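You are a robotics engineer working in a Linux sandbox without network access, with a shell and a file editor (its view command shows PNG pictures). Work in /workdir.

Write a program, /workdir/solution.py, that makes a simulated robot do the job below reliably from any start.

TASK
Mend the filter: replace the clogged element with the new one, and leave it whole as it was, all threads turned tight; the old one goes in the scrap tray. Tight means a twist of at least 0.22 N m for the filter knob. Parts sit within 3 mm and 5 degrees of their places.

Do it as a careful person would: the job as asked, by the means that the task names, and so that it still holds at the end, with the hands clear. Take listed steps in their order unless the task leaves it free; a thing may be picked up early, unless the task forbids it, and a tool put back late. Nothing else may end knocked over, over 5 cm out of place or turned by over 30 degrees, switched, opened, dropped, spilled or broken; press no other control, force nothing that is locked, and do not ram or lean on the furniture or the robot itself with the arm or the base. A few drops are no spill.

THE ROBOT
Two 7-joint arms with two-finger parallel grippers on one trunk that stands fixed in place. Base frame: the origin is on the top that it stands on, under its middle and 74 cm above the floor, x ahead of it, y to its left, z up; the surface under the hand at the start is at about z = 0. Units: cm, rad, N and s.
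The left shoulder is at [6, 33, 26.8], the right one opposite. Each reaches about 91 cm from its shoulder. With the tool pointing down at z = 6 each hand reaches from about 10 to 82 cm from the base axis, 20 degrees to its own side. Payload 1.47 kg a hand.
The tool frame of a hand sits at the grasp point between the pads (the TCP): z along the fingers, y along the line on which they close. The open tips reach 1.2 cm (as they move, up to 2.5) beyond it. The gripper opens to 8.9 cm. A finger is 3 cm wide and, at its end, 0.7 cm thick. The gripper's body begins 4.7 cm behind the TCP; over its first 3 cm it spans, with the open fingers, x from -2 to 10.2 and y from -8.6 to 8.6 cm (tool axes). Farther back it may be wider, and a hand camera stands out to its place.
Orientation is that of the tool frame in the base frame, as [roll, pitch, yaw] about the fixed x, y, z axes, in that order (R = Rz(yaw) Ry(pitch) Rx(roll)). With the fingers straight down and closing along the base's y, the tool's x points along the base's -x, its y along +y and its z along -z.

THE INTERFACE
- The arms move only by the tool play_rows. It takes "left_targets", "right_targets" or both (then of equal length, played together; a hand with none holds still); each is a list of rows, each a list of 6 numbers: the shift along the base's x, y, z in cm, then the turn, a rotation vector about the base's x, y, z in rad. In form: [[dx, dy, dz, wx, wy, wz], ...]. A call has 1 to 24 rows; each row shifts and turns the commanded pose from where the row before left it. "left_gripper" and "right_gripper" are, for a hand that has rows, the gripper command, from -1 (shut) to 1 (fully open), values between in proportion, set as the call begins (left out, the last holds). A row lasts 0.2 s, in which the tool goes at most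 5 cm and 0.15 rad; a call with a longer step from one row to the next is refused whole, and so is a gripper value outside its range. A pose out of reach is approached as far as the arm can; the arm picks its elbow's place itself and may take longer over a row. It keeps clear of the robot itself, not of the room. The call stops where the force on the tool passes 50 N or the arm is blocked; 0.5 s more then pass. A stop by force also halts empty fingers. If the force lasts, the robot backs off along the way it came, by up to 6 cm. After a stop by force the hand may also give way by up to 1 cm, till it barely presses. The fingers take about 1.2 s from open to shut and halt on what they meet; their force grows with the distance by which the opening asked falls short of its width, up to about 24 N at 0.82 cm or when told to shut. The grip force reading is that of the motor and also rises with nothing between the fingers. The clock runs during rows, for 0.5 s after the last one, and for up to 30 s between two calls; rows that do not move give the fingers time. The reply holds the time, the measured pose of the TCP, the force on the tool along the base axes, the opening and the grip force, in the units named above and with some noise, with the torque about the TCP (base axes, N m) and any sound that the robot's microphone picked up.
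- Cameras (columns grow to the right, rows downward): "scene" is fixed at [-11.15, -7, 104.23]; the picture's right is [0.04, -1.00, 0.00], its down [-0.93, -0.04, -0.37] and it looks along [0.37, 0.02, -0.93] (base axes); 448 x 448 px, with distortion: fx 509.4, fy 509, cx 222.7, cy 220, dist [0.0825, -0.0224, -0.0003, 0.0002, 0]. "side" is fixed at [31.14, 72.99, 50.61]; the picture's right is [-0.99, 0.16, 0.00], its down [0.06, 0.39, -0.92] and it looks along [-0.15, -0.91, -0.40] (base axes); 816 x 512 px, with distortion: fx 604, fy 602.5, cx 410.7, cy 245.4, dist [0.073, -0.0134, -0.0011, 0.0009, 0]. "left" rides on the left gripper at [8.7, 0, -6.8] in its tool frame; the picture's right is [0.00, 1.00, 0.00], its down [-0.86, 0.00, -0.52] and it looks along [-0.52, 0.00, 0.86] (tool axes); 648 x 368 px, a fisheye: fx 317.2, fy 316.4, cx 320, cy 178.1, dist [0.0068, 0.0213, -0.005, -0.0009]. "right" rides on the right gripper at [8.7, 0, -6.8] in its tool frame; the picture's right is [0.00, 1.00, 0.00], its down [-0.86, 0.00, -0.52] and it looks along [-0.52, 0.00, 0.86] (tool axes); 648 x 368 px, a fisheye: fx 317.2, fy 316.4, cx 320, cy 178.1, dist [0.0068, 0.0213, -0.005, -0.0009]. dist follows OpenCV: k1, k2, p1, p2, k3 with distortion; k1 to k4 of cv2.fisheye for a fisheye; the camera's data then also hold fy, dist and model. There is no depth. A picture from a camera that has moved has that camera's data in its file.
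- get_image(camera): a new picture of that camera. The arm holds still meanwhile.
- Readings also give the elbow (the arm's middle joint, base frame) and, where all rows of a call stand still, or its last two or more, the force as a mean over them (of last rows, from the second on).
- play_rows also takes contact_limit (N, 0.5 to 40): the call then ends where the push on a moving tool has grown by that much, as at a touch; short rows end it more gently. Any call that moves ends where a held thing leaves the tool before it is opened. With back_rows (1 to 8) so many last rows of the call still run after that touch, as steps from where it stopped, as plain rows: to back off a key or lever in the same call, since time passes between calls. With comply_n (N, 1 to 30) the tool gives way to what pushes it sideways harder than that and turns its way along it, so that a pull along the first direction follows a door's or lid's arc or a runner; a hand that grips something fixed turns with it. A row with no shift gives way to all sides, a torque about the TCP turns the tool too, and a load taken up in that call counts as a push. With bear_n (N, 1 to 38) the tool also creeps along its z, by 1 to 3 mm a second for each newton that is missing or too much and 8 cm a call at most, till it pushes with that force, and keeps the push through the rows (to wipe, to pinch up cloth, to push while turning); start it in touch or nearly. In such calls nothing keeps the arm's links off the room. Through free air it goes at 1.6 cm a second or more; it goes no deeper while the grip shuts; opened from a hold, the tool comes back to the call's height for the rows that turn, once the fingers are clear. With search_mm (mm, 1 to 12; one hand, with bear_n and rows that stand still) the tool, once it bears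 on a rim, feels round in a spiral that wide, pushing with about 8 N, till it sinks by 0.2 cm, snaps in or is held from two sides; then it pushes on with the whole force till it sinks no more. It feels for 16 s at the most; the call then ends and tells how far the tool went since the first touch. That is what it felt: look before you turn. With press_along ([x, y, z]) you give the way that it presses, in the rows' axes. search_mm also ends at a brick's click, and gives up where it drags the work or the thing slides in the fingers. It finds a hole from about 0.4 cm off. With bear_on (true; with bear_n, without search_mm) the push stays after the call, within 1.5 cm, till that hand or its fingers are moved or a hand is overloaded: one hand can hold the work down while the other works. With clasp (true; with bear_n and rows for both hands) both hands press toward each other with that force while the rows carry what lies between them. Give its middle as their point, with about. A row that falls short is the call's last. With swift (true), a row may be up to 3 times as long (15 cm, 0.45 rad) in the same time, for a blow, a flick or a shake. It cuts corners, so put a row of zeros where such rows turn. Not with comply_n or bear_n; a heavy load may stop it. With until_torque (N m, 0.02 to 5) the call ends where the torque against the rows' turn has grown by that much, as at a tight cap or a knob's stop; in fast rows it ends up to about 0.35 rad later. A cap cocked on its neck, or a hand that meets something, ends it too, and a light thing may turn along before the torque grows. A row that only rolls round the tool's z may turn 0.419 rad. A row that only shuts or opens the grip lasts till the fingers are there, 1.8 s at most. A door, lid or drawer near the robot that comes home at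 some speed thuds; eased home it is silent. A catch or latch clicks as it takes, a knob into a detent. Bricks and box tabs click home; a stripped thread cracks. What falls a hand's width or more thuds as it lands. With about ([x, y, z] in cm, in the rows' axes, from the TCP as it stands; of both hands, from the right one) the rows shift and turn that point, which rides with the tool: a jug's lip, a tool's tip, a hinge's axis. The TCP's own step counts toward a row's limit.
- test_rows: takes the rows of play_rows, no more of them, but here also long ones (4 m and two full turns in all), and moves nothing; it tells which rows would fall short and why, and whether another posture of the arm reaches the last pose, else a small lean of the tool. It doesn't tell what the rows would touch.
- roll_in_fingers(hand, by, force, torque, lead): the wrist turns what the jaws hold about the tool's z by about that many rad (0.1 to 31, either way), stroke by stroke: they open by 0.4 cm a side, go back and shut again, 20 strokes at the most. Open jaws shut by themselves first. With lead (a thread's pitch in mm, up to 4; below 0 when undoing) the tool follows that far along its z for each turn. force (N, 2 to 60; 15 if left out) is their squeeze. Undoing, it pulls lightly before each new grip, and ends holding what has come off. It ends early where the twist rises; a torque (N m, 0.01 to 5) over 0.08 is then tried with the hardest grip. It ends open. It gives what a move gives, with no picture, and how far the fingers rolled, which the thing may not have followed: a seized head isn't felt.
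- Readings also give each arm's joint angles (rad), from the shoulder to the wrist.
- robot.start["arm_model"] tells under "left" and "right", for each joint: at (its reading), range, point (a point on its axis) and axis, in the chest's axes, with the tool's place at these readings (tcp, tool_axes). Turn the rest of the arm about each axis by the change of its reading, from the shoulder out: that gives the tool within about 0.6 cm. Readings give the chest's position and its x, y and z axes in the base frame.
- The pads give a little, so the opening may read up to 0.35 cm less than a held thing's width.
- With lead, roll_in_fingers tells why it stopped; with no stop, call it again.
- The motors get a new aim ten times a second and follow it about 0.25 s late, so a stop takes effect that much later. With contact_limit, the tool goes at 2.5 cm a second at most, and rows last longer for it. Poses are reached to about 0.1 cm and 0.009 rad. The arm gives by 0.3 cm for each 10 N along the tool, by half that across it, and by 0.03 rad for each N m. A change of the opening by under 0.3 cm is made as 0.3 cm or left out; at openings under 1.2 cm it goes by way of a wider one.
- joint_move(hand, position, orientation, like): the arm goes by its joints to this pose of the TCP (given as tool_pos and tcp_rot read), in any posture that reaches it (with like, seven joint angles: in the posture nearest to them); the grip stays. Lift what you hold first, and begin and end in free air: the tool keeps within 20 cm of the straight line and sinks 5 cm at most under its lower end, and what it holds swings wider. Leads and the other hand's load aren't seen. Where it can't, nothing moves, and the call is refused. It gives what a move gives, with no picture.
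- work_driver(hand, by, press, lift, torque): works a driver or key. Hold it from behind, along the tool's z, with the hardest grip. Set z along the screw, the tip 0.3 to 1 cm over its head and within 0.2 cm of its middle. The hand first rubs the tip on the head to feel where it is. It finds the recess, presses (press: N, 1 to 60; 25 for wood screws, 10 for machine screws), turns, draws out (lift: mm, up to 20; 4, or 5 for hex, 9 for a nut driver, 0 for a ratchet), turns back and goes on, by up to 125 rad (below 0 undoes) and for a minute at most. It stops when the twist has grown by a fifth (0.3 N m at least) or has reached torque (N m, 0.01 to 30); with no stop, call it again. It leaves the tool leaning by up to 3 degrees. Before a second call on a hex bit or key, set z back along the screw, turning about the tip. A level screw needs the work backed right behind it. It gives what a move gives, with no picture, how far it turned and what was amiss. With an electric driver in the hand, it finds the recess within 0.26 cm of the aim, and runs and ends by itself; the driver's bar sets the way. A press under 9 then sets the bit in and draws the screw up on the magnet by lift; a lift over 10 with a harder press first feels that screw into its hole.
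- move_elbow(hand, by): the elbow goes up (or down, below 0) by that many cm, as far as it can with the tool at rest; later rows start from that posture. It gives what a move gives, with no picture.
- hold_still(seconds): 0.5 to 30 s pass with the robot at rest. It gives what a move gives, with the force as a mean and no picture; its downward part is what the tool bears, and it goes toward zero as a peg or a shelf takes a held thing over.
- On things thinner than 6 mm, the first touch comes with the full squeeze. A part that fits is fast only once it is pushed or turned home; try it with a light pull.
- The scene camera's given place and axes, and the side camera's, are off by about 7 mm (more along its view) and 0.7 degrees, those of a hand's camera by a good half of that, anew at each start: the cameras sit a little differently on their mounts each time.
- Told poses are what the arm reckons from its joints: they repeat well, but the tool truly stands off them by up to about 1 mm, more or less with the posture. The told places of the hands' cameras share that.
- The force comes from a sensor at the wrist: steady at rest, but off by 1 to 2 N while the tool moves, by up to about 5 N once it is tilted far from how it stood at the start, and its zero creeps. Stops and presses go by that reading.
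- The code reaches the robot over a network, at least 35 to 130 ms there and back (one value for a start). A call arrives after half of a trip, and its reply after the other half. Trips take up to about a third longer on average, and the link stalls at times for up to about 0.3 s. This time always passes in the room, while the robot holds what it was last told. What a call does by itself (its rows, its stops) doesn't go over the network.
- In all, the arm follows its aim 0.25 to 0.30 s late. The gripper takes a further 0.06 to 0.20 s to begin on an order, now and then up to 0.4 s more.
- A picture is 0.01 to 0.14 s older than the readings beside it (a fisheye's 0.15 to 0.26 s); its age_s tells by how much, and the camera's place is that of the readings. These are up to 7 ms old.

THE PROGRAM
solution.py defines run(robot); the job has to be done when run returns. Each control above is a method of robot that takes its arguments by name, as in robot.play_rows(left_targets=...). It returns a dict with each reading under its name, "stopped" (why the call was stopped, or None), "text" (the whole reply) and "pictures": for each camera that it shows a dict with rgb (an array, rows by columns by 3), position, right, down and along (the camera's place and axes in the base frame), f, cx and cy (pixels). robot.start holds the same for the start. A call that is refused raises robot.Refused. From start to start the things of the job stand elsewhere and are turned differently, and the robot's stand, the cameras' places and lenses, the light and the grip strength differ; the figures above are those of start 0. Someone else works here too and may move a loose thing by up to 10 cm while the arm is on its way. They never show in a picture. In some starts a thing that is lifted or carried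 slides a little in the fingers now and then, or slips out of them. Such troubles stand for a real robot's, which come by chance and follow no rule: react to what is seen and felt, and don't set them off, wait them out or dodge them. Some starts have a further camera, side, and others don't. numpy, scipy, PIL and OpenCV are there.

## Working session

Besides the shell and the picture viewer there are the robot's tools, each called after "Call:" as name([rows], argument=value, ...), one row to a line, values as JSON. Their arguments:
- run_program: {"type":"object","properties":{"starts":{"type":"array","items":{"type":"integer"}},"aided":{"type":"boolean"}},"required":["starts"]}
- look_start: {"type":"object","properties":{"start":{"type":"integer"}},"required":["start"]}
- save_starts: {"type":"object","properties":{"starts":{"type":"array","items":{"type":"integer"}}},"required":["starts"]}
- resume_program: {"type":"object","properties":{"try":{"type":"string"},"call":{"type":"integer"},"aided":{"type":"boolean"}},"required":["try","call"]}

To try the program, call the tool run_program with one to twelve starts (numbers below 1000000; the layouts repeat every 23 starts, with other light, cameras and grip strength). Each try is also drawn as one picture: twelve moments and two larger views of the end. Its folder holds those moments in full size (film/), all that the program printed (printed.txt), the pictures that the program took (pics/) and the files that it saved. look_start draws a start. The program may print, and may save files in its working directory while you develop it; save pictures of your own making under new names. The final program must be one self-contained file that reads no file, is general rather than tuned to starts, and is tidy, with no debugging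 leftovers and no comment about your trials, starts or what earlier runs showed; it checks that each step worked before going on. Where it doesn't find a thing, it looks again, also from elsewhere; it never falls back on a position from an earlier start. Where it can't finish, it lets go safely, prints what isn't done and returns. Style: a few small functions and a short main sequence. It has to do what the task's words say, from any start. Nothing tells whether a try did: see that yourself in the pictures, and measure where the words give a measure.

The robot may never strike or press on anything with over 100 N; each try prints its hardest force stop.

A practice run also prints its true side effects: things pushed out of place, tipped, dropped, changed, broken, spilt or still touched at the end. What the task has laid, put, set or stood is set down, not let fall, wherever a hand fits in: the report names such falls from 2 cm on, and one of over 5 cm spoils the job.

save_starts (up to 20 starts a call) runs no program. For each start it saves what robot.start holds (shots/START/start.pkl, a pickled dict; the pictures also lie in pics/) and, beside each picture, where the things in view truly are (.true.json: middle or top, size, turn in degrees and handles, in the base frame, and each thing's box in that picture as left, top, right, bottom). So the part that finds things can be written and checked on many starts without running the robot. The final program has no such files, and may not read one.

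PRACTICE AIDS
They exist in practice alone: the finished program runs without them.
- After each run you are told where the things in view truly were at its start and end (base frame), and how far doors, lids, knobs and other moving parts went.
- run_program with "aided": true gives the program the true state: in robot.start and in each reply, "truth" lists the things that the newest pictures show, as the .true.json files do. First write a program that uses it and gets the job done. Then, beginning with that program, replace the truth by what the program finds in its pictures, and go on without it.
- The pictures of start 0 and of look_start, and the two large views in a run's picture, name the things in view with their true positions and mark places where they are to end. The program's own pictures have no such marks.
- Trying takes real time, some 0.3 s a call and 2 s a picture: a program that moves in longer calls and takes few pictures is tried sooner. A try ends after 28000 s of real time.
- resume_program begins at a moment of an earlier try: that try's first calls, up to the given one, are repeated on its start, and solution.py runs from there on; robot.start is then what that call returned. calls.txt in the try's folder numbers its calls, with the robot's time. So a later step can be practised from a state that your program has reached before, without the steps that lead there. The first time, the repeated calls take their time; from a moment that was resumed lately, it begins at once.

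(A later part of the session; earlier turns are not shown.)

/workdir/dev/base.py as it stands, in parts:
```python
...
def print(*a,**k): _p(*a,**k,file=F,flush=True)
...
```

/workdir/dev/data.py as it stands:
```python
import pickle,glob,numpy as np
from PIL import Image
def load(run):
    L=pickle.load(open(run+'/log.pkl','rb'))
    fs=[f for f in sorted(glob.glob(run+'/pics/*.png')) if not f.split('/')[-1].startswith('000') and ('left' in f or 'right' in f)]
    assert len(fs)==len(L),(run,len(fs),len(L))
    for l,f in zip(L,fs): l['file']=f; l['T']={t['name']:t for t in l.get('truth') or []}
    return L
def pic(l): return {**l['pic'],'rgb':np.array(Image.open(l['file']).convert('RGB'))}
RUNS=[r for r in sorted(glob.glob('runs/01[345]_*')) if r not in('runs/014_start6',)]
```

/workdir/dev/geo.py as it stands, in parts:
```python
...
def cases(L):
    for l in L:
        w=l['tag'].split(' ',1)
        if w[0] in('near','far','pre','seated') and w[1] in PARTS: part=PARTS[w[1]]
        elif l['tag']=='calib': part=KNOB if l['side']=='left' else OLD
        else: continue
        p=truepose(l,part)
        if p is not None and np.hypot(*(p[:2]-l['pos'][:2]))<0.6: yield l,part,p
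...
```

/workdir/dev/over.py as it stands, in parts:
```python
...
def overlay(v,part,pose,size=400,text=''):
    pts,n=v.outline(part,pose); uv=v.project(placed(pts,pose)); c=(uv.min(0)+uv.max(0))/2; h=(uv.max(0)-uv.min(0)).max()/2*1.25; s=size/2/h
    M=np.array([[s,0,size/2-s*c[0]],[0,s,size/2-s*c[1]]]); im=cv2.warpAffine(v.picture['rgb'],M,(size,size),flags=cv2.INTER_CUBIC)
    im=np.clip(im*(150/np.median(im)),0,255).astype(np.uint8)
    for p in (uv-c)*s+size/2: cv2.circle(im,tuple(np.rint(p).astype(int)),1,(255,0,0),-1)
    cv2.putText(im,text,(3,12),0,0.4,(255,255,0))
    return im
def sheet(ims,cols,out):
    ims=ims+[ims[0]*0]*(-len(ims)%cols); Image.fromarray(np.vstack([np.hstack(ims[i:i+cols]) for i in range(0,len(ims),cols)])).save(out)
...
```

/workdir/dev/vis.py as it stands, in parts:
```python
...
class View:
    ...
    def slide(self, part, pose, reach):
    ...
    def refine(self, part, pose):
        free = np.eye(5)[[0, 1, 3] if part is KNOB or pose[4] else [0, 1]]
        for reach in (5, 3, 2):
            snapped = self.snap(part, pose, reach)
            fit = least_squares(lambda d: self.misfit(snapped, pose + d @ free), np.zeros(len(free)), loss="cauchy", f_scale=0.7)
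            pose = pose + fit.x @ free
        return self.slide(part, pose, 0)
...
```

View /workdir/v/a.png

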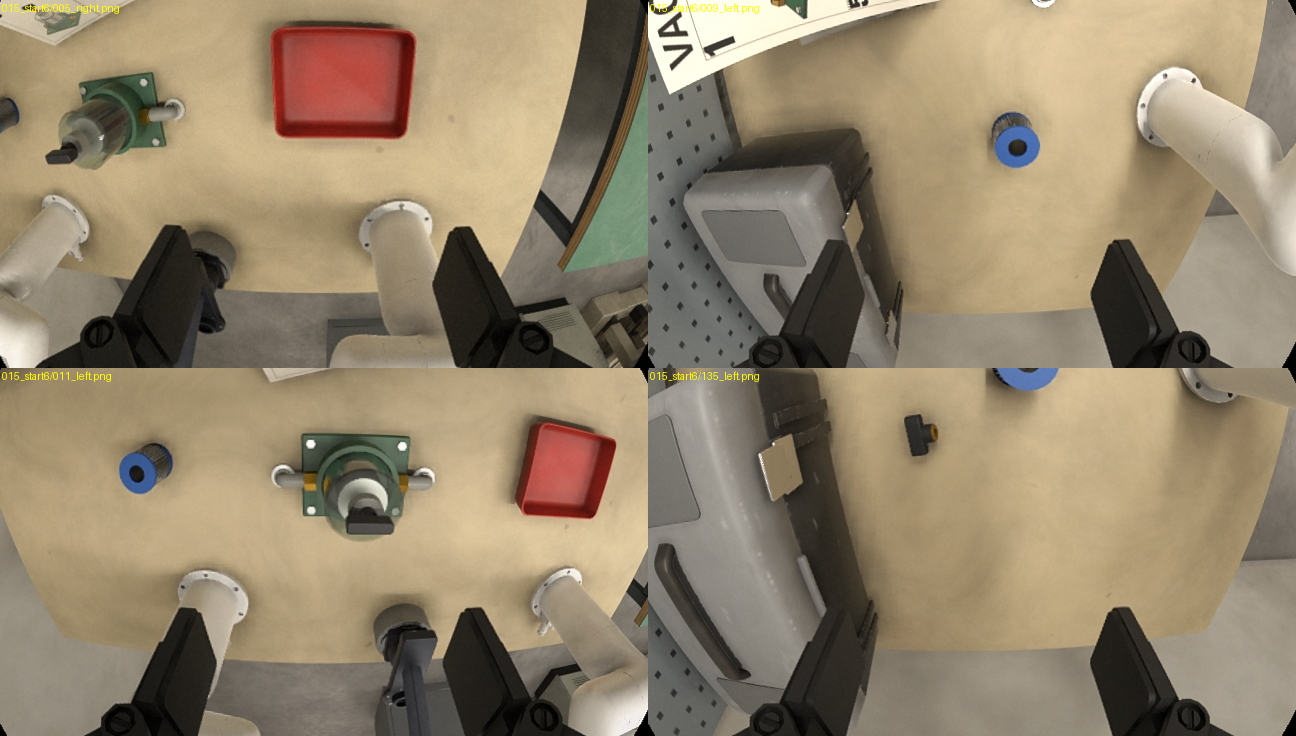

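```bash
cd /workdir && (time python dev/ev1.py) 2>&1 | tail -62; python dev/ev2.py | tail -24; grep -h "  touch\|searched" runs/01[345]_*/log.txt | awk '{printf "%s:%.2f ",$1,$2}'; echo; grep -h "set at" runs/01[345]_*/log.txt | awk '{printf "%.2f ",$3}'; echo; grep -h "knob touch" runs/01[345]_*/log.txt | awk '{printf "%.2f ",$3}'; echo;  grep -h ">>" runs/01[345]_*/log.txt | sed 's/[0-9.]\+/N/g' | sort | uniq -c | sort -rn | head -20
```

```text
runs/013_start1 left 0.84 [ 0.06  0.02 -0.01] [ 0.08 -0.11 -0.76] [-0.11 -0.01 -0.02]
runs/013_start1 right 0.78 [-0.04  0.09  0.06] [0.54 0.05 0.15] [-0.02  0.41  0.04]
runs/014_start3 left 0.89 [-0.02  0.03 -0.  ] [-0.47  0.05 -0.33] [-0.26  0.1   0.07]
runs/014_start5 left 0.88 [-0.05  0.03 -0.01] [ 0.4  -0.18 -0.83] [-0.06 -0.05 -0.05]
runs/014_start5 right 0.8 [-0.1  -0.03 -0.11] [ 0.2   0.42 -0.57] [0.01 0.05 0.01]
runs/014_start7 left 0.77 [0.09 0.04 0.  ] [-0.15  0.48  0.83] [-0.27 -0.33 -0.04]
runs/014_start7 right 0.78 [-0.    0.11 -0.02] [-0.45  0.1   0.74] [-0.1   0.4   0.09]
runs/014_start8 left 0.85 [ 0.03 -0.01 -0.01] [-0.14  0.06 -0.03] [-0.36 -0.48 -0.04]
runs/014_start8 right 0.8 [ 0.05 -0.04 -0.01] [-0.19 -0.36  0.2 ] [ 0.09 -0.37 -0.05]
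runs/014_start9 left 0.8 [-0.03  0.03 -0.  ] [-0.17  0.37 -0.38] [-0.29 -0.6  -0.05]
runs/014_start9 right 0.85 [-0.07  0.04  0.17] [-0.03 -0.07 -0.17] [0.06 0.35 0.07]
runs/015_start11 left 0.83 [ 0.02  0.07 -0.01] [-0.05  0.03 -0.89] [-0.25  0.01  0.01]
runs/015_start11 right 0.84 [-0.06 -0.01  0.02] [-0.12  0.45 -0.09] [-0.04  0.34  0.08]
runs/015_start12 left 0.82 [ 0.05 -0.03  0.  ] [-0.04  0.01  0.37] [-0.5   0.17  0.06]
runs/015_start12 right 0.82 [-0.05  0.02  0.03] [-0.04  0.26 -0.03] [-0.01  0.47  0.08]
runs/015_start14 left 0.84 [ 0.04  0.05 -0.  ] [0.27 0.08 0.66] [-0.77  0.04  0.01]
runs/015_start14 right 0.8 [-0.1   0.09 -0.41] [0.17 0.09 0.53] [-0.14 -0.02 -0.02]
runs/015_start15 left 0.86 [-0.04 -0.02 -0.  ] [-0.15  0.33  0.09] [-0.42 -0.    0.01]
runs/015_start15 right 0.77 [-0.18  0.   -0.02] [ 0.1   0.33 -0.01] [-0.03  0.04  0.02]
runs/015_start16 left 0.8 [-0.02  0.06  0.01] [-0.09 -0.33  0.11] [-0.19 -0.02 -0.  ]
runs/015_start16 right 0.84 [0.08 0.02 0.04] [0.21 0.2  0.21] [-0.02 -0.76 -0.09]
runs/015_start17 left 0.83 [-0.03  0.02 -0.  ] [-0.27 -0.06  0.16] [-0.11  0.02  0.02]
runs/015_start17 right 0.83 [0.01 0.14 0.05] [ 0.23 -0.04  0.05] [ 0.51  0.01 -0.01]
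runs/015_start19 left 0.83 [-0.    0.04  0.  ] [ 0.01 -0.31  0.76] [-0.32 -0.47 -0.07]
runs/015_start19 right 0.79 [-0.07  0.    0.36] [-0.02  0.59  0.52] [-0.04 -0.02 -0.01]
runs/015_start20 left 0.84 [-0.05 -0.01 -0.01] [ 0.06  0.39 -0.6 ] [-0.08 -0.17 -0.06]
runs/015_start20 right 0.83 [ 0.03 -0.08  0.05] [-0.26  0.02  0.18] [ 0.05 -0.05 -0.02]
runs/015_start21 left 0.85 [ 0.01 -0.04 -0.01] [-0.1  -0.1  -0.85] [-0.06 -0.    0.01]
runs/015_start21 right 0.77 [-0.04  0.12 -0.12] [-0.22  0.19 -0.61] [-0.02  0.43  0.08]
runs/015_start22 left 0.76 [-0.03  0.04 -0.  ] [ 0.14  0.46 -0.36] [-0.11 -0.02 -0.02]
runs/015_start22 right 0.8 [-0.15 -0.   -0.07] [-0.22 -0.24  0.51] [ 0.01 -0.13 -0.03]
   BAD runs/015_start22/pics/212_right.png near clogged element [-0.09 -0.26] 0.964707908369316
runs/015_start3 left 0.89 [-0.02  0.04  0.  ] [-0.41  0.12 -0.41] [-0.05 -0.02 -0.  ]
runs/015_start3 right 0.78 [ 0.05 -0.03 -0.08] [ 0.27 -0.05 -0.72] [ 0.03 -0.03 -0.03]
runs/015_start6 left 0.84 [ 0.    0.07 -0.  ] [-0.4  -0.13  0.29] [-0.17  0.02  0.02]
far filter hood            9 mean [ 0.02 -0.04  0.  ] sd [0.07 0.05 0.  ] max [0.13 0.13 0.  ] score [0.83 0.85 0.87 0.91]
far filter knob            16 mean [ 0.    0.02 -0.14] sd [0.1  0.07 0.38] max [0.24 0.17 1.11] score [0.94 0.94 0.96 0.97]
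far hold-down plate        17 mean [-0.01  0.04  0.  ] sd [0.08 0.07 0.  ] max [0.22 0.16 0.  ] score [0.82 0.85 0.89 0.94]
far new element            17 mean [0.13 0.05 0.  ] sd [0.06 0.06 0.  ] max [0.21 0.19 0.  ] score [0.98 0.98 0.98 0.99]
near clogged element       16 mean [-0.01 -0.    0.  ] sd [0.07 0.1  0.  ] max [0.12 0.26 0.  ] score [0.88 0.95 0.97 0.98]
near filter hood           18 mean [ 0.08 -0.02  0.  ] sd [0.05 0.04 0.  ] max [0.14 0.09 0.  ] score [0.74 0.79 0.83 0.87]
near filter knob           33 mean [ 0.05  0.01 -0.05] sd [0.06 0.05 0.37] max [0.16 0.11 0.88] score [0.96 0.96 0.97 0.98]
near hold-down plate       32 mean [0.03 0.03 0.  ] sd [0.06 0.05 0.  ] max [0.18 0.16 0.  ] score [0.84 0.88 0.9  0.92]
near new element           17 mean [0.08 0.04 0.  ] sd [0.03 0.07 0.  ] max [0.15 0.14 0.  ] score [0.96 0.96 0.97 0.97]
pre filter hood            9 mean [ 0.04 -0.02  0.  ] sd [0.05 0.03 0.  ] max [0.08 0.09 0.  ] score [0.78 0.78 0.8  0.83]
pre filter knob            16 mean [ 0.01 -0.   -0.13] sd [0.05 0.06 0.31] max [0.11 0.11 0.81] score [0.93 0.95 0.96 0.97]
pre hold-down plate        17 mean [0.02 0.01 0.  ] sd [0.04 0.05 0.  ] max [0.08 0.12 0.  ] score [0.85 0.89 0.91 0.92]
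pre new element            16 mean [ 0.05 -0.    0.  ] sd [0.07 0.07 0.  ] max [0.16 0.12 0.  ] score [0.9  0.91 0.93 0.96]
seated clogged element     16 mean [-0.   -0.02  0.  ] sd [0.06 0.05 0.  ] max [0.1  0.13 0.  ] score [0.71 0.72 0.81 0.85]
seated filter hood         26 mean [ 0.09 -0.    0.  ] sd [0.05 0.05 0.  ] max [0.23 0.13 0.  ] score [0.69 0.7  0.75 0.8 ]
seated hold-down plate     31 mean [ 0.05 -0.01  0.  ] sd [0.04 0.05 0.  ] max [0.15 0.11 0.  ] score [0.44 0.45 0.5  0.57]
seated new element         16 mean [0.04 0.01 0.  ] sd [0.05 0.07 0.  ] max [0.14 0.11 0.  ] score [0.78 0.79 0.8  0.84]

real	0m25.141s
user	0m44.972s
sys	0m1.909s
    runs/015_start22 near filter hood true z 0.17 tilt 3 flat 0.6 [-0.12  0.12] free 0.65 [-0.12  0.06  0.34]
    runs/015_start22 pre filter hood true z 0.17 tilt 3 flat 0.59 [0.05 0.41] free 0.7 [-0.09  0.14  0.27]
    runs/015_start3 near filter hood true z 0.17 tilt 3 flat 0.6 [0.1  0.19] free 0.65 [0.02 0.09 0.41]
    runs/015_start3 far filter hood true z 0.17 tilt 3 flat 0.82 [0.05 0.11] free 0.83 [0.05 0.06 0.2 ]
    runs/015_start3 near filter hood true z 0.17 tilt 3 flat 0.63 [-0.08  0.16] free 0.72 [0.02 0.1  0.37]
    runs/015_start3 pre filter hood true z 0.17 tilt 3 flat 0.67 [-0.06  0.45] free 0.7 [-0.02  0.08  0.27]
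    runs/015_start3 seated filter hood true z 4.07 tilt 4 flat 0.57 [-0.11  0.48] free 0.59 [-0.17  0.28  3.68]
far filter hood            9 dz [0.03 0.04 0.11 0.16 0.16] score 0.83
far filter knob            16 dz [-0.2  -0.06 -0.    0.15  0.27] score 0.94
far hold-down plate        17 dz [-0.34 -0.27 -0.2  -0.08 -0.02] score 0.82
far new element            17 dz [-0.04  0.02  0.14  0.17  0.19] score 0.98
near clogged element       16 dz [-0.54 -0.42 -0.18 -0.09 -0.03] score 0.96
near filter hood           18 dz [-0.02  0.02  0.08  0.15  0.2 ] score 0.74
near filter knob           33 dz [-0.09 -0.02  0.07  0.15  0.23] score 0.96
near hold-down plate       32 dz [-0.11 -0.06  0.03  0.18  0.24] score 0.85
near new element           17 dz [-0.06 -0.01  0.06  0.11  0.13] score 0.96
pre filter hood            9 dz [0.06 0.08 0.1  0.14 0.15] score 0.79
pre filter knob            16 dz [-0.05 -0.03  0.04  0.07  0.1 ] score 0.94
pre hold-down plate        17 dz [-0.1  -0.05  0.03  0.22  0.28] score 0.84
pre new element            16 dz [-0.01  0.01  0.02  0.07  0.09] score 0.91
seated clogged element     16 dz [-0.49 -0.46 -0.15 -0.02  0.05] score 0.8
seated filter hood         26 dz [-0.15 -0.02  0.04  0.09  0.12] score 0.7
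seated hold-down plate     31 dz [-0.11 -0.07  0.03  0.09  0.16] score 0.41
seated new element         16 dz [-0.02 -0.01  0.03  0.13  0.13] score 0.78
touch:-0.04 touch:0.00 touch:0.06 touch:-0.08 touch:0.15 touch:1.85 searched:0.60 touch:0.05 touch:0.18 touch:1.71 searched:0.61 touch:0.55 searched:0.04 touch:0.03 touch:2.42 searched:0.51 touch:0.64 searched:0.03 touch:0.03 touch:2.44 searched:0.57 touch:0.02 touch:0.03 touch:0.10 touch:0.63 searched:0.07 touch:0.00 touch:0.15 touch:0.28 searched:0.04 touch:-0.06 touch:0.57 searched:0.59 touch:0.09 touch:0.01 touch:0.05 touch:-0.02 touch:-0.05 touch:2.29 searched:-0.17 touch:-0.02 touch:0.09 touch:2.41 searched:0.51 
0.10 -0.06 0.00 -0.03 0.07 0.40 -0.02 0.01 0.45 0.37 -0.01 0.06 0.10 0.36 0.00 1.75 0.08 0.41 0.04 -0.01 0.10 -0.05 -0.06 0.05 0.05 -0.09 -0.01 0.04 0.06 0.42 -0.01 0.12 0.04 0.03 0.03 -0.05 0.15 0.35 -0.01 0.04 0.08 0.44 0.06 
17.02 17.03 17.07 17.02 16.99 17.07 16.95 17.39 16.97 16.92 16.99 
     11    >> N ['stopped in row N (left hand): the torque grew by the amount asked; the commanded pose is now the measured one']
      4    >> N ['the left tool went since the first touch: [-N, -N, N]', 'stopped in row N (left hand): it sank and bears again, or is held from two sides; the commanded pose is now the measured one']
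      3    >> N ['the left tool went since the first touch: [-N, -N, -N]', 'stopped in row N (left hand): it sank and bears again, or is held from two sides; the commanded pose is now the measured one']
      2    >> N ['heard: thud', 'stopped in row N (left hand): the held thing left the tool; the commanded pose is now the measured one']
      1    >> N ['the left tool went since the first touch: [N, -N, -N]']
      1    >> N ['the left tool went since the first touch: [-N, N, N]']
      1    >> N ['the left tool went since the first touch: [-N, N, N]', 'stopped in row N (left hand): it sank and bears again, or is held from two sides; the commanded pose is now the measured one']
      1    >> N ['the left tool went since the first touch: [-N, -N, N]']
```

```bash
cd /workdir && python - <<'E'
import sys; sys.path.insert(0,'dev')
from data import *; from vis import *; from geo import cases; from over import *
OWN=pickle.load(open('dev/own.pkl','rb')); ims=[]
for r in ('runs/015_start11','runs/014_start8'):
    for l,part,p in cases(load(r)):
        if part is PLATE and not l['tag'].startswith('far') and len(ims)<10:
            v=View(pic(l),*OWN[r,l['side']]); s,q=v.refine(part,v.slide(part,p,1)[1]); ims.append(overlay(v,part,q,380,f"{l['tag']} {s:.2f}"))
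sheet(ims,5,'v/a.png')
E
grep -h "filter hood in hand\|  touch\|searched" runs/015_*/log.txt | grep -A2 "carried filter hood" | grep -v "^--" | cut -c1-120 | grep -B1 -A1 touch | head -60
```

```text
195.4 carried filter hood in hand [-0.06  0.09  0.  ] tilt 0 op 3.6 gf 28.1
   touch -0.040000000000000924
   touch 4.440892098500626e-16
337.5 carried filter hood in hand [-0.01  0.08 -0.04] tilt 0 op 3.6 gf 28.5
   touch 0.0600000000000005
195.7 gripped filter hood in hand [-0.05  0.05 -0.03] tilt 0 op 3.6 gf 27.8
200.7 carried filter hood in hand [-0.03  0.06 -0.01] tilt 0 op 3.6 gf 27.7
   touch -0.08000000000000007
   touch 0.14999999999999902
340.5 carried filter hood in hand [-0.02 -0.    0.12] tilt 3 op 3.52 gf 27.5
   touch 1.8499999999999996
   searched 0.5999999999999996
203.3 carried filter hood in hand [-0.   -0.02  0.05] tilt 0 op 3.61 gf 27.9
   touch 0.049999999999998934
   touch 0.18000000000000016
342.5 carried filter hood in hand [0.01 0.04 0.05] tilt 3 op 3.52 gf 28.0
   touch 1.709999999999999
   searched 0.6099999999999994
210.5 carried filter hood in hand [-0.02  0.01  0.06] tilt 1 op 3.61 gf 28.1
   touch 0.5499999999999989
   searched 0.03999999999999915
359.7 carried filter hood in hand [ 0.1  -0.02  0.1 ] tilt 3 op 3.53 gf 27.4
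   touch 2.42
   searched 0.5099999999999998
200.0 carried filter hood in hand [ 0.12  0.07 -0.02] tilt 0 op 3.59 gf 27.8
   touch 0.6399999999999988
   searched 0.02999999999999936
357.3 carried filter hood in hand [ 0.13 -0.01  0.19] tilt 3 op 3.51 gf 27.9
   touch 2.4399999999999995
   searched 0.5700000000000003
191.5 carried filter hood in hand [0.01 0.03 0.08] tilt 0 op 3.6 gf 27.4
   touch 0.019999999999999574
   touch 0.029999999999999805
334.2 carried filter hood in hand [-0.02 -0.1  -0.11] tilt 0 op 3.6 gf 27.7
   touch 0.09999999999999964
207.3 gripped filter hood in hand [-0.04 -0.01  0.04] tilt 0 op 3.59 gf 27.1
212.5 carried filter hood in hand [ 0.04 -0.05  0.1 ] tilt 0 op 3.59 gf 27.2
   touch 0.629999999999999
   searched 0.06999999999999851
361.6 carried filter hood in hand [-0.06 -0.   -0.13] tilt 0 op 3.59 gf 27.5
   touch 0.15000000000000036
198.0 gripped filter hood in hand [ 0.02  0.   -0.04] tilt 0 op 3.6 gf 26.7
203.1 carried filter hood in hand [0.01 0.01 0.02] tilt 1 op 3.6 gf 26.8
   touch 0.27999999999999936
   searched 0.03999999999999915
360.1 carried filter hood in hand [-0.09 -0.01  0.08] tilt 2 op 3.45 gf 24.8
   touch 0.5700000000000003
   searched 0.5899999999999999
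198.9 carried filter hood in hand [-0.    0.02 -0.08] tilt 0 op 3.6 gf 26.8
   touch 0.08999999999999986
   touch 0.010000000000000231
334.3 carried filter hood in hand [0.04 0.06 0.03] tilt 0 op 3.53 gf 26.5
   touch 0.049999999999998934
193.8 gripped filter hood in hand [ 0.01 -0.01  0.04] tilt 0 op 3.59 gf 27.5
198.8 carried filter hood in hand [ 0.08 -0.04  0.07] tilt 0 op 3.59 gf 27.5
   touch -0.02000000000000135
   touch -0.050000000000000266
334.2 carried filter hood in hand [ 0.01 -0.07  0.15] tilt 3 op 3.51 gf 27.0
   touch 2.289999999999999
   searched -0.16999999999999993
```

View /workdir/v/a.png

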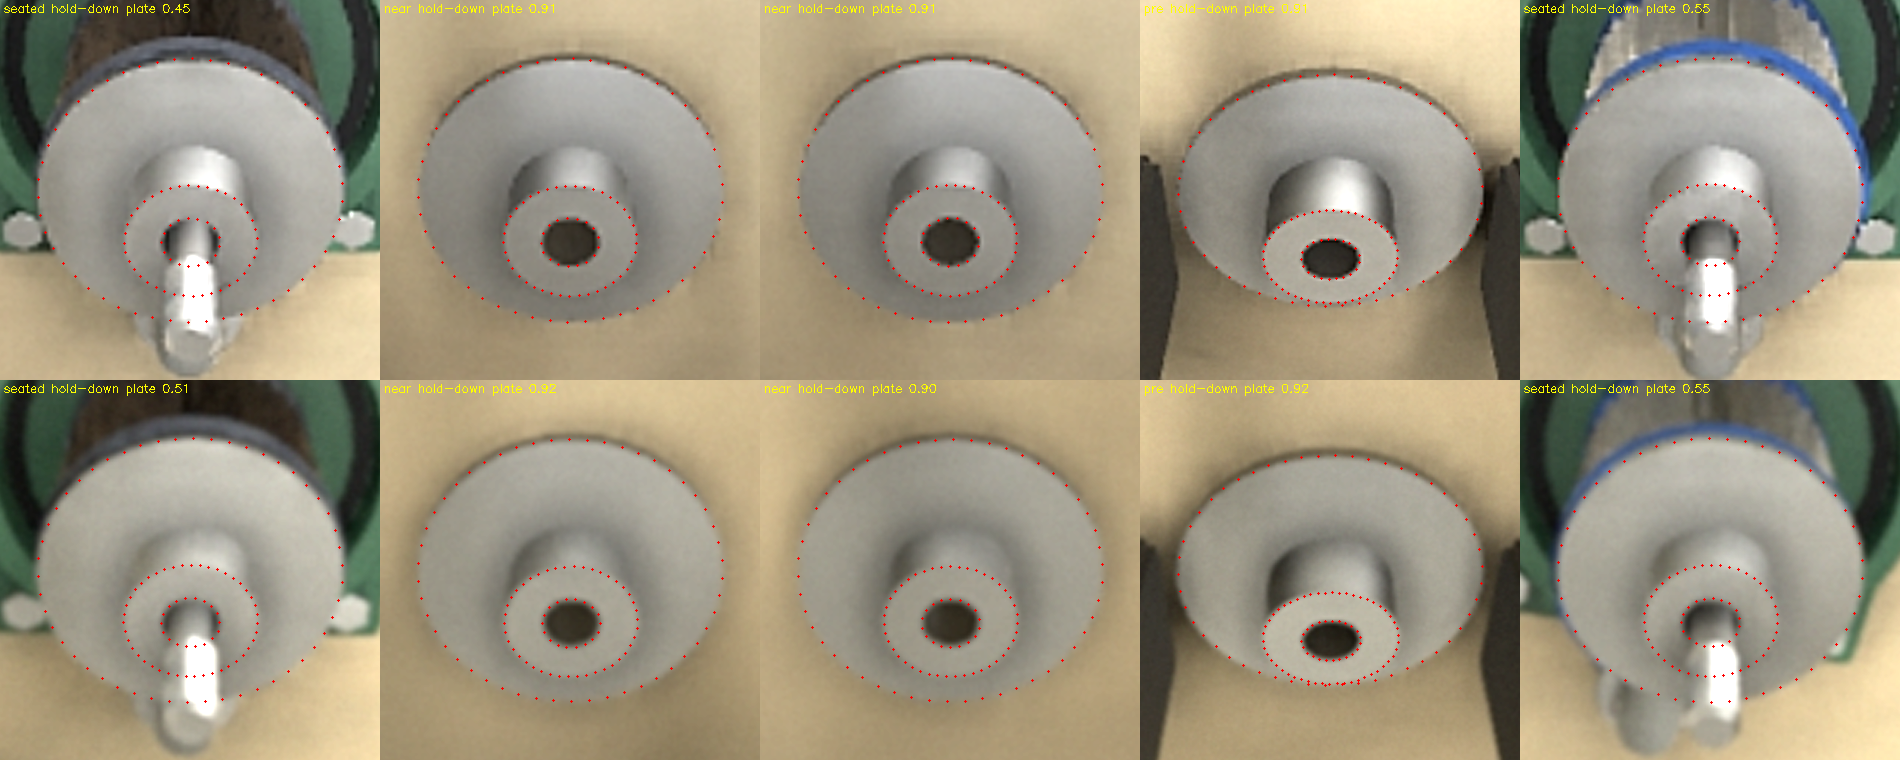

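```bash
cd /workdir && for f in runs/015_start{3,11,12,14,15,16,20}/log.txt; do echo == $f; grep -h "loosen\|tight\|knob touch\|torque grew\|'filter knob'" $f | cut -c1-200; done; grep -A2 "searched -0.16" runs/015_*/log.txt | cut -c1-150; ls runs/015_start6; sed -n 1,12p runs/015_start6/calls.txt | cut -c1-200; cat runs/015_start6/printed.txt | tail -5
```

```text
== runs/015_start3/log.txt
loosen -0.04 loosen -0.04 loosen -0.04 loosen -0.04 loosen -0.02 off after 11 17.025492471259582
   knob touch 16.99
   >> 385.0 ['stopped in row 3 (left hand): the torque grew by the amount asked; the commanded pose is now the measured one']
   tight 222.4 [0.07 0.02 0.03]
   tight 219.8 [0.08 0.06 0.04]
   tight 217.9 [0.04 0.06 0.06]
   tight 215.7 [0.07 0.04 0.04]
   tight 213.1 [0.08 0.06 0.04]
   tight 210.9 [0.08 0.06 0.06]
   tight 208.9 [0.08 0.06 0.06]
   tight 206.4 [0.07 0.05 0.05]
   tight 204.1 [0.09 0.06 0.06]
   tight 201.6 [0.09 0.07 0.06]
   tight 199.5 [0.08 0.07 0.05]
   tight 197.3 [0.05 0.06 0.05]
   tight 195.0 [0.08 0.04 0.06]
   tight 192.5 [0.06 0.05 0.05]
   tight 190.2 [0.1  0.07 0.05]
   tight 188.2 [ 0.11  0.06 -0.06]
   tight 185.9 [0.07 0.04 0.04]
   tight 183.5 [ 0.09 -0.01 -0.1 ]
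   tight 181.3 [0.06 0.07 0.07]
   tight 178.9 [0.17 0.16 0.17]
{'name': 'filter knob', 'centre': [22.3, 5.0, 14.6], 'size': [4.4, 2.0, 3.0], 'yaw': 179.0, 'tilt': 0, 'foot_top_z': [13.1, 16.1]}
== runs/015_start11/log.txt
loosen -0.05 loosen -0.04 loosen -0.04 loosen -0.02 loosen -0.03 off after 11 17.028370144709132
   knob touch 17.02
   >> 475.8 ['stopped in row 7 (left hand): the torque grew by the amount asked; the commanded pose is now the measured one']
   tight 109.3 [0.08 0.06 0.05]
   tight 107.1 [0.08 0.06 0.05]
   tight 104.9 [0.13 0.09 0.07]
   tight 102.6 [0.17 0.11 0.09]
   tight 100.4 [0.14 0.09 0.1 ]
   tight 98.2 [0.13 0.15 0.14]
   tight 95.8 [0.19 0.08 0.19]
   tight 93.5 [0.17 0.3  0.07]
   tight 91.2 [0.31 0.2  0.22]
   tight 89.1 [0.29 0.18 0.23]
   tight 86.9 [0.34 0.31 0.2 ]
   tight 84.9 [0.32 0.19 0.38]
   tight 82.5 [0.46 0.35 0.23]
{'name': 'filter knob', 'centre': [27.3, 5.0, 13.9], 'size': [4.4, 2.0, 3.0], 'yaw': 83.0, 'tilt': 0, 'foot_top_z': [12.4, 15.4]}
== runs/015_start12/log.txt
loosen -0.06 loosen -0.05 loosen -0.03 loosen 0.0 loosen -0.01 off after 11 17.02854919402011
   knob touch 17.03
   >> 387.9 ['stopped in row 3 (left hand): the torque grew by the amount asked; the commanded pose is now the measured one']
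   tight 222.7 [0.07 0.06 0.05]
   tight 220.5 [0.06 0.07 0.08]
   tight 218.1 [0.17 0.16 0.16]
   tight 215.5 [0.03 0.01 0.04]
   tight 213.5 [0.09 0.07 0.07]
   tight 211.0 [0.1  0.01 0.01]
   tight 208.8 [0.12 0.09 0.07]
   tight 206.4 [0.11 0.09 0.07]
   tight 204.2 [0.1  0.07 0.08]
   tight 202.0 [0.09 0.08 0.08]
   tight 199.7 [0.1  0.08 0.07]
   tight 197.4 [0.14 0.09 0.08]
   tight 195.0 [0.1  0.01 0.  ]
   tight 192.9 [0.1  0.09 0.08]
   tight 190.4 [0.1  0.07 0.07]
   tight 188.2 [0.11 0.08 0.07]
   tight 185.8 [0.12 0.03 0.04]
   tight 183.7 [0.12 0.08 0.09]
   tight 181.3 [0.11 0.01 0.02]
   tight 178.9 [ 0.12 -0.02 -0.03]
{'name': 'filter knob', 'centre': [27.3, 5.0, 14.6], 'size': [4.4, 2.0, 3.0], 'yaw': 179.0, 'tilt': 0, 'foot_top_z': [13.1, 16.1]}
== runs/015_start14/log.txt
loosen -0.03 loosen -0.03 loosen -0.03 loosen -0.03 loosen -0.03 off after 11 17.028529299652224
   knob touch 17.07
   >> 380.1 ['stopped in row 3 (left hand): the torque grew by the amount asked; the commanded pose is now the measured one']
   tight 222.8 [0.07 0.05 0.08]
   tight 220.5 [0.12 0.2  0.1 ]
   tight 218.0 [0.09 0.04 0.03]
   tight 215.9 [0.08 0.07 0.07]
   tight 213.6 [0.08 0.06 0.06]
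   tight 211.0 [ 0.1  -0.04  0.07]
   tight 208.8 [-0.01  0.05  0.07]
   tight 206.7 [ 0.05 -0.04  0.  ]
   tight 204.5 [ 0.06  0.05 -0.04]
   tight 202.1 [ 0.12 -0.04  0.1 ]
   tight 199.9 [-0.02  0.03  0.06]
   tight 197.4 [ 0.1  -0.03  0.11]
   tight 195.2 [0.1  0.08 0.07]
   tight 192.6 [0.11 0.08 0.08]
   tight 190.7 [ 0.14 -0.04 -0.03]
   tight 188.3 [ 0.08  0.09 -0.04]
   tight 185.7 [ 0.12 -0.05  0.06]
   tight 183.8 [ 0.   -0.05 -0.04]
   tight 181.5 [ 0.11  0.07 -0.05]
   tight 179.1 [0.04 0.03 0.03]
{'name': 'filter knob', 'centre': [27.3, 5.0, 14.6], 'size': [4.4, 2.0, 3.0], 'yaw': 179.0, 'tilt': 0, 'foot_top_z': [13.1, 16.1]}
== runs/015_start15/log.txt
loosen -0.06 loosen -0.04 loosen -0.03 loosen -0.03 loosen -0.02 off after 11 17.02801204608718
   knob touch 17.02
   >> 395.6 ['stopped in row 11 (left hand): the torque grew by the amount asked; the commanded pose is now the measured one']
   tight 93.3 [ 0.07  0.03 -0.03]
   tight 90.7 [ 0.05 -0.06 -0.02]
   tight 88.4 [ 0.04 -0.01  0.07]
   tight 86.3 [ 0.15  0.1  -0.01]
   tight 84.0 [0.15 0.18 0.14]
   tight 81.7 [0.33 0.31 0.28]
   tight 79.3 [0.14 0.16 0.14]
   tight 76.8 [0.13 0.13 0.1 ]
   tight 74.8 [ 0.1   0.06 -0.04]
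   tight 72.3 [0.04 0.09 0.02]
   tight 70.1 [0.06 0.01 0.1 ]
   tight 67.9 [0.13 0.06 0.04]
   tight 65.4 [ 0.14 -0.04  0.06]
   tight 63.2 [0.13 0.07 0.05]
   tight 61.1 [0.11 0.08 0.06]
   tight 58.7 [0.11 0.09 0.09]
   tight 56.3 [0.13 0.04 0.07]
   tight 54.2 [0.12 0.04 0.1 ]
   tight 51.7 [0.08 0.09 0.08]
   tight 49.6 [0.12 0.1  0.09]
{'name': 'filter knob', 'centre': [27.3, 5.0, 14.6], 'size': [4.4, 2.0, 3.0], 'yaw': 50.0, 'tilt': 0, 'foot_top_z': [13.1, 16.1]}
== runs/015_start16/log.txt
loosen -0.04 loosen -0.04 loosen -0.04 loosen -0.03 loosen -0.01 off after 11 17.02652397632117
   knob touch 16.99
   >> 389.1 ['stopped in row 3 (left hand): the torque grew by the amount asked; the commanded pose is now the measured one']
   tight 223.2 [ 0.02 -0.04  0.06]
   tight 220.6 [0.08 0.   0.03]
   tight 218.4 [0.05 0.02 0.01]
   tight 216.1 [ 0.07 -0.03 -0.01]
   tight 213.9 [0.   0.02 0.01]
   tight 211.5 [ 0.02 -0.02 -0.02]
   tight 209.0 [0.02 0.03 0.08]
   tight 207.1 [0.07 0.05 0.05]
   tight 204.6 [0.09 0.05 0.06]
   tight 202.4 [0.08 0.06 0.06]
   tight 200.1 [0.08 0.06 0.05]
   tight 197.8 [ 0.05  0.05 -0.01]
   tight 195.5 [0.09 0.03 0.03]
   tight 193.1 [ 0.07 -0.01  0.03]
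   tight 191.0 [ 0.01  0.08 -0.02]
   tight 188.7 [ 0.09  0.04 -0.05]
   tight 186.3 [ 0.08 -0.02  0.04]
   tight 183.8 [ 0.06  0.01 -0.04]
   tight 181.8 [ 0.06 -0.01 -0.05]
   tight 179.7 [0.14 0.13 0.13]
{'name': 'filter knob', 'centre': [27.3, 0.0, 14.6], 'size': [4.4, 2.0, 3.0], 'yaw': 180.0, 'tilt': 0, 'foot_top_z': [13.1, 16.1]}
== runs/015_start20/log.txt
loosen -0.05 loosen -0.04 loosen -0.04 loosen -0.03 loosen -0.03 off after 11 17.026981546782558
   knob touch 17.39
   >> 396.5 ['stopped in row 3 (left hand): the torque grew by the amount asked; the commanded pose is now the measured one']
   tight 218.9 [-0.04 -0.07 -0.08]
   tight 216.5 [0.19 0.17 0.09]
   tight 214.3 [0.15 0.24 0.17]
   tight 212.0 [0.2  0.24 0.27]
   tight 209.4 [ 0.18  0.16 -0.04]
   tight 207.1 [0.15 0.03 0.13]
   tight 205.0 [ 0.15 -0.02  0.07]
   tight 202.7 [ 0.07  0.09 -0.02]
   tight 200.3 [ 0.13 -0.04  0.11]
   tight 198.3 [0.08 0.13 0.03]
   tight 195.8 [0.05 0.04 0.12]
   tight 193.4 [ 0.   -0.04 -0.06]
   tight 191.3 [0.15 0.12 0.12]
   tight 188.8 [ 0.02 -0.03  0.01]
   tight 186.6 [0.15 0.06 0.02]
   tight 184.3 [ 0.04  0.   -0.01]
   tight 182.1 [0.14 0.12 0.1 ]
   tight 179.9 [ 0.11 -0.02 -0.07]
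   tight 177.5 [ 0.11 -0.01  0.05]
   tight 175.2 [ 0.14  0.11 -0.1 ]
{'name': 'filter knob', 'centre': [27.3, 0.0, 14.6], 'size': [4.4, 2.0, 3.0], 'yaw': 175.0, 'tilt': 0, 'foot_top_z': [13.1, 16.1]}
runs/015_start22/log.txt:   searched -0.16999999999999993
runs/015_start22/log.txt-   seated [-0.1   0.1  -0.03] 0
runs/015_start22/log.txt-367.8 gripped filter knob in hand [ 0.01 -0.04 -0.03] tilt 0 op 1.33 gf 27.6
calls.txt
film
film.png
log.pkl
log.txt
pics
printed.txt
solution.py
1 3.0 s play_rows
2 7.4 s play_rows
3 10.4 s play_rows
4 10.4 s get_image
5 13.5 s play_rows
6 15.1 s play_rows
7 15.1 s get_image
8 18.1 s play_rows
9 18.2 s get_image
10 20.0 s play_rows
11 20.0 s get_image
12 21.2 s play_rows
```

```bash
cd /workdir && for f in runs/015_start{17,19,21,22}/log.txt; do echo == $f; grep -h "tight\|knob touch\|torque grew\|'filter knob'" $f | cut -c1-160; done; for f in runs/013_start1 runs/014_start{3,5,7,8,9}; do echo == $f; grep -h "tight\|knob touch\|torque grew\|'filter knob'" $f/printed.txt | cut -c1-160|tail -12; done
```

```text
== runs/015_start17/log.txt
   knob touch 17.07
   >> 479.4 ['stopped in row 9 (left hand): the torque grew by the amount asked; the commanded pose is now the measured one']
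   tight 93.0 [0.11 0.08 0.07]
   tight 90.6 [0.14 0.09 0.08]
   tight 88.6 [0.15 0.11 0.11]
   tight 86.0 [0.18 0.12 0.06]
   tight 83.8 [0.31 0.12 0.16]
   tight 81.5 [0.13 0.14 0.05]
   tight 79.5 [0.37 0.23 0.4 ]
   tight 77.2 [0.32 0.02 0.3 ]
   tight 74.8 [0.36 0.31 0.33]
   tight 72.7 [0.43 0.41 0.16]
   tight 70.5 [0.58 0.33 0.16]
{'name': 'filter knob', 'centre': [32.3, 10.0, 13.9], 'size': [4.4, 2.0, 3.0], 'yaw': 71.0, 'tilt': 0, 'foot_top_z': [12.4, 15.4]}
== runs/015_start19/log.txt
   knob touch 16.95
   >> 500.2 ['stopped in row 7 (left hand): the torque grew by the amount asked; the commanded pose is now the measured one']
   tight 107.5 [0.08 0.06 0.04]
   tight 105.0 [0.1  0.06 0.06]
   tight 102.8 [0.11 0.07 0.08]
   tight 100.4 [0.15 0.1  0.08]
   tight 98.3 [0.26 0.13 0.09]
   tight 96.0 [0.2  0.15 0.12]
   tight 93.7 [0.23 0.11 0.16]
   tight 91.4 [0.17 0.14 0.09]
   tight 89.2 [0.28 0.19 0.23]
   tight 87.0 [0.37 0.37 0.22]
   tight 84.9 [0.3  0.29 0.35]
   tight 82.5 [0.52 0.39 0.23]
{'name': 'filter knob', 'centre': [32.3, -5.0, 13.9], 'size': [4.4, 2.0, 3.0], 'yaw': 83.0, 'tilt': 0, 'foot_top_z': [12.4, 15.4]}
== runs/015_start21/log.txt
   knob touch 16.97
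   >> 468.9 ['stopped in row 7 (left hand): the torque grew by the amount asked; the commanded pose is now the measured one']
   tight 108.7 [0.09 0.06 0.06]
   tight 106.5 [0.11 0.08 0.07]
   tight 104.1 [0.11 0.08 0.08]
   tight 101.9 [0.15 0.1  0.09]
   tight 99.6 [0.18 0.11 0.1 ]
   tight 97.4 [0.19 0.12 0.11]
   tight 95.1 [0.2  0.13 0.09]
   tight 92.7 [0.22 0.26 0.23]
   tight 90.8 [0.36 0.16 0.23]
   tight 88.6 [0.43 0.26 0.08]
   tight 86.4 [0.31 0.22 0.13]
   tight 83.8 [0.5  0.29 0.2 ]
   tight 81.8 [0.57 0.43 0.2 ]
{'name': 'filter knob', 'centre': [27.3, 5.0, 13.9], 'size': [4.4, 2.0, 3.0], 'yaw': 82.0, 'tilt': 0, 'foot_top_z': [12.4, 15.4]}
== runs/015_start22/log.txt
   knob touch 16.92
   >> 481.2 ['stopped in row 7 (left hand): the torque grew by the amount asked; the commanded pose is now the measured one']
   tight 107.8 [0.1  0.07 0.07]
   tight 105.5 [0.14 0.1  0.08]
   tight 103.2 [0.17 0.09 0.08]
   tight 101.0 [0.17 0.13 0.1 ]
   tight 98.6 [0.17 0.14 0.13]
   tight 96.4 [0.25 0.21 0.18]
   tight 94.3 [0.22 0.18 0.21]
   tight 91.9 [0.3  0.24 0.17]
   tight 89.6 [0.27 0.32 0.19]
   tight 87.4 [0.37 0.26 0.3 ]
   tight 85.3 [0.41 0.34 0.23]
   tight 83.3 [0.39 0.29 0.28]
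   tight 81.0 [0.46 0.45 0.49]
{'name': 'filter knob', 'centre': [32.3, -5.0, 13.9], 'size': [4.4, 2.0, 3.0], 'yaw': 81.0, 'tilt': 0, 'foot_top_z': [12.4, 15.4]}
== runs/013_start1
   tight 105.7 [0.09 0.07 0.06]
   tight 103.2 [0.12 0.08 0.07]
   tight 101.1 [0.12 0.11 0.08]
   tight 98.8 [0.26 0.12 0.1 ]
   tight 96.4 [0.19 0.13 0.07]
   tight 94.4 [0.07 0.1  0.1 ]
   tight 92.0 [0.35 0.07 0.3 ]
   tight 89.8 [0.3  0.27 0.22]
   tight 87.6 [0.35 0.13 0.32]
   tight 85.3 [0.44 0.4  0.14]
   tight 83.2 [0.39 0.46 0.42]
{'name': 'filter knob', 'centre': [32.3, 5.0, 13.9], 'size': [4.4, 2.0, 3.0], 'yaw': -97.0, 'tilt': 0, 'foot_top_z': [12.4, 15.4]}
== runs/014_start3
== runs/014_start5
   tight 104.3 [0.11 0.08 0.07]
   tight 102.1 [0.11 0.08 0.07]
   tight 100.0 [0.14 0.1  0.1 ]
   tight 97.6 [0.16 0.12 0.11]
   tight 95.2 [0.2  0.17 0.1 ]
   tight 93.2 [0.31 0.15 0.16]
   tight 90.7 [0.28 0.34 0.21]
   tight 88.4 [0.35 0.26 0.22]
   tight 86.5 [0.46 0.21 0.23]
   tight 84.3 [0.37 0.34 0.15]
   tight 81.7 [0.36 0.3  0.38]
{'name': 'filter knob', 'centre': [27.3, 5.0, 13.9], 'size': [4.4, 2.0, 3.0], 'yaw': 82.0, 'tilt': 0, 'foot_top_z': [12.4, 15.4]}
== runs/014_start7
   tight 116.9 [0.09 0.06 0.05]
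   tight 114.4 [0.08 0.07 0.06]
   tight 112.2 [0.14 0.07 0.07]
   tight 110.2 [0.14 0.08 0.06]
   tight 107.8 [0.13 0.1  0.12]
   tight 105.5 [0.2  0.14 0.08]
   tight 103.4 [0.21 0.11 0.1 ]
   tight 101.2 [0.32 0.21 0.13]
   tight 98.9 [0.33 0.21 0.22]
   tight 96.7 [0.3  0.23 0.3 ]
   tight 94.3 [0.45 0.33 0.25]
{'name': 'filter knob', 'centre': [22.3, 0.0, 13.9], 'size': [4.4, 2.0, 3.0], 'yaw': -85.0, 'tilt': 0, 'foot_top_z': [12.4, 15.4]}
== runs/014_start8
   tight 105.4 [0.12 0.08 0.07]
   tight 103.1 [0.11 0.1  0.09]
   tight 100.9 [0.21 0.12 0.08]
   tight 98.3 [0.11 0.05 0.18]
   tight 96.3 [0.21 0.2  0.19]
   tight 94.0 [0.31 0.21 0.26]
   tight 91.7 [0.29 0.12 0.1 ]
   tight 89.5 [0.22 0.22 0.23]
   tight 87.3 [0.31 0.36 0.29]
   tight 85.2 [0.43 0.24 0.24]
   tight 82.8 [0.53 0.41 0.44]
{'name': 'filter knob', 'centre': [22.3, 0.0, 13.9], 'size': [4.4, 2.0, 3.0], 'yaw': 83.0, 'tilt': 0, 'foot_top_z': [12.4, 15.4]}
== runs/014_start9
   tight 106.2 [0.1  0.07 0.06]
   tight 103.9 [0.13 0.07 0.07]
   tight 101.7 [0.14 0.08 0.09]
   tight 99.5 [0.17 0.12 0.09]
   tight 97.4 [0.22 0.11 0.08]
   tight 95.1 [0.13 0.19 0.09]
   tight 92.8 [0.19 0.17 0.26]
   tight 90.5 [0.39 0.18 0.07]
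   tight 88.4 [0.22 0.35 0.2 ]
   tight 86.2 [0.38 0.24 0.22]
   tight 83.8 [0.51 0.25 0.43]
{'name': 'filter knob', 'centre': [32.3, 0.0, 13.9], 'size': [4.4, 2.0, 3.0], 'yaw': 84.0, 'tilt': 0, 'foot_top_z': [12.4, 15.4]}
```

```bash
cd /workdir && tail -12 runs/015_start22/calls.txt && cat > solution.py <<'E'
import numpy as np, math
def run(robot):
    for k in range(30):
        T=[]
        r=robot.play_rows(left_targets=[[0,0,0,0,0,-0.04],[0]*6,[0]*6]); txt=r['text']
        for _ in range(5):
            T.append(r['left_torque'][2]); r=robot.play_rows(left_targets=[[0]*6]); txt+=r['text']
        heard=[l for l in txt.split('\n') if 'heard' in l]
        print(round(math.degrees(r['left_tcp_rot'][2]),1),T,r['left_opening'],heard)
        if heard: break
E
```

```text
339 511.9 s play_rows
340 513.1 s play_rows
341 513.9 s play_rows
342 514.7 s play_rows
343 515.9 s play_rows
344 516.7 s play_rows
345 517.5 s play_rows
346 519.1 s play_rows
347 520.1 s play_rows
348 520.2 s get_image
349 521.6 s play_rows
350 526.6 s play_rows
```

Call:
resume_program(try="015_start22", call=345)

```text
start 22: the program ran to its end; ended at 674 s after 180 calls; force stops 0; side effects: lf knob is still touched; picture: runs/017_start22/film.png
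truly, at the start (base frame, cm): new element middle [41.5, 19.5, 2.8], turned -10.0 degrees; hold-down plate middle [32.3, -5.0, 9.7], turned -90.0 degrees; filter hood middle [32.3, -5.0, 7.9], turned -90.0 degrees; filter knob middle [32.3, -5.0, 14.0], turned -90.0 degrees; clogged element middle [32.3, -5.0, 6.2], turned -90.0 degrees; tray top [35.8, -38.0, 0.4], turned -90.0 degrees; leaflet middle [56.3, -13.4, 13.3], turned -87.0 degrees; scrap tray middle [35.8, -38.0, 1.8], turned -90.0 degrees
truly, at the end (base frame, cm): new element middle [32.3, -5.1, 6.2], turned -10.0 degrees; hold-down plate middle [32.3, -5.0, 9.7], turned -90.0 degrees; filter hood middle [32.2, -4.9, 7.9], turned -91.0 degrees; filter knob middle [32.3, -5.0, 13.9], turned 35.0 degrees; clogged element middle [35.8, -38.0, 3.2], turned -90.0 degrees; tray top [35.8, -38.0, 0.4], turned -90.0 degrees; leaflet middle [56.3, -13.4, 13.3], turned -87.0 degrees; scrap tray middle [35.8, -38.0, 1.8], turned -90.0 degrees
truly, parts that move: tool box lid turns from 0 (shut) to 105 (open) degrees: -0 at the start, -0 to -0 on the way, -0 at the end
-101.5 [0.66, 0.39, 0.5, 0.4, 0.26] 1.33 []
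-103.7 [0.62, 0.41, 0.52, 0.46, 0.41] 1.33 []
-105.9 [0.58, 0.59, 0.49, 0.45, 0.46] 1.33 []
-108.3 [0.79, 0.48, 0.55, 0.52, 0.41] 1.33 []
-110.6 [0.77, 0.69, 0.48, 0.49, 0.55] 1.33 []
-112.7 [0.93, 0.86, 0.75, 0.66, 0.53] 1.33 []
-114.9 [0.87, 0.72, 0.65, 0.58, 0.47] 1.33 []
-116.9 [0.71, 0.83, 0.71, 0.81, 0.7] 1.33 []
-119.1 [0.81, 0.83, 0.88, 0.89, 0.75] 1.35 []
-121.2 [0.84, 0.9, 0.88, 0.83, 0.77] 1.35 []
-123.4 [0.86, 0.89, 0.85, 0.85, 0.87] 1.4 []
-125.7 [0.85, 0.88, 0.9, 0.83, 0.87] 1.43 []
-127.9 [0.94, 0.84, 0.76, 0.92, 0.9] 1.48 []
-130.3 [0.94, 0.73, 0.81, 0.92, 0.86] 1.51 []
-132.4 [0.79, 0.91, 0.86, 0.72, 0.92] 1.56 []
-135.0 [0.83, 0.89, 0.79, 0.73, 0.76] 1.64 []
-137.1 [0.98, 0.78, 0.88, 0.9, 0.81] 1.69 []
-139.4 [1.0, 0.79, 0.94, 0.9, 0.82] 1.72 []
-141.6 [0.83, 0.96, 0.8, 0.91, 0.8] 1.77 []
-143.9 [1.1, 0.74, 0.91, 0.94, 0.85] 1.79 []
-146.3 [0.98, 0.96, 0.87, 0.97, 0.86] 1.87 []
-148.7 [1.06, 0.91, 0.89, 0.9, 0.94] 1.95 []
-150.7 [0.91, 0.99, 0.78, 0.95, 0.86] 2.0 []
-153.1 [0.94, 1.03, 0.97, 0.81, 0.85] 2.03 []
-155.5 [0.98, 0.94, 0.95, 0.94, 0.95] 2.13 []
-157.7 [0.96, 0.82, 0.74, 0.81, 0.89] 2.16 []
-159.9 [1.01, 0.89, 0.79, 0.82, 0.91] 2.21 []
-162.2 [0.92, 0.78, 0.79, 0.71, 0.68] 2.29 []
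-164.6 [0.94, 0.87, 0.76, 0.82, 0.91] 2.31 []
-166.9 [0.94, 0.94, 0.9, 0.87, 0.89] 2.37 []
```

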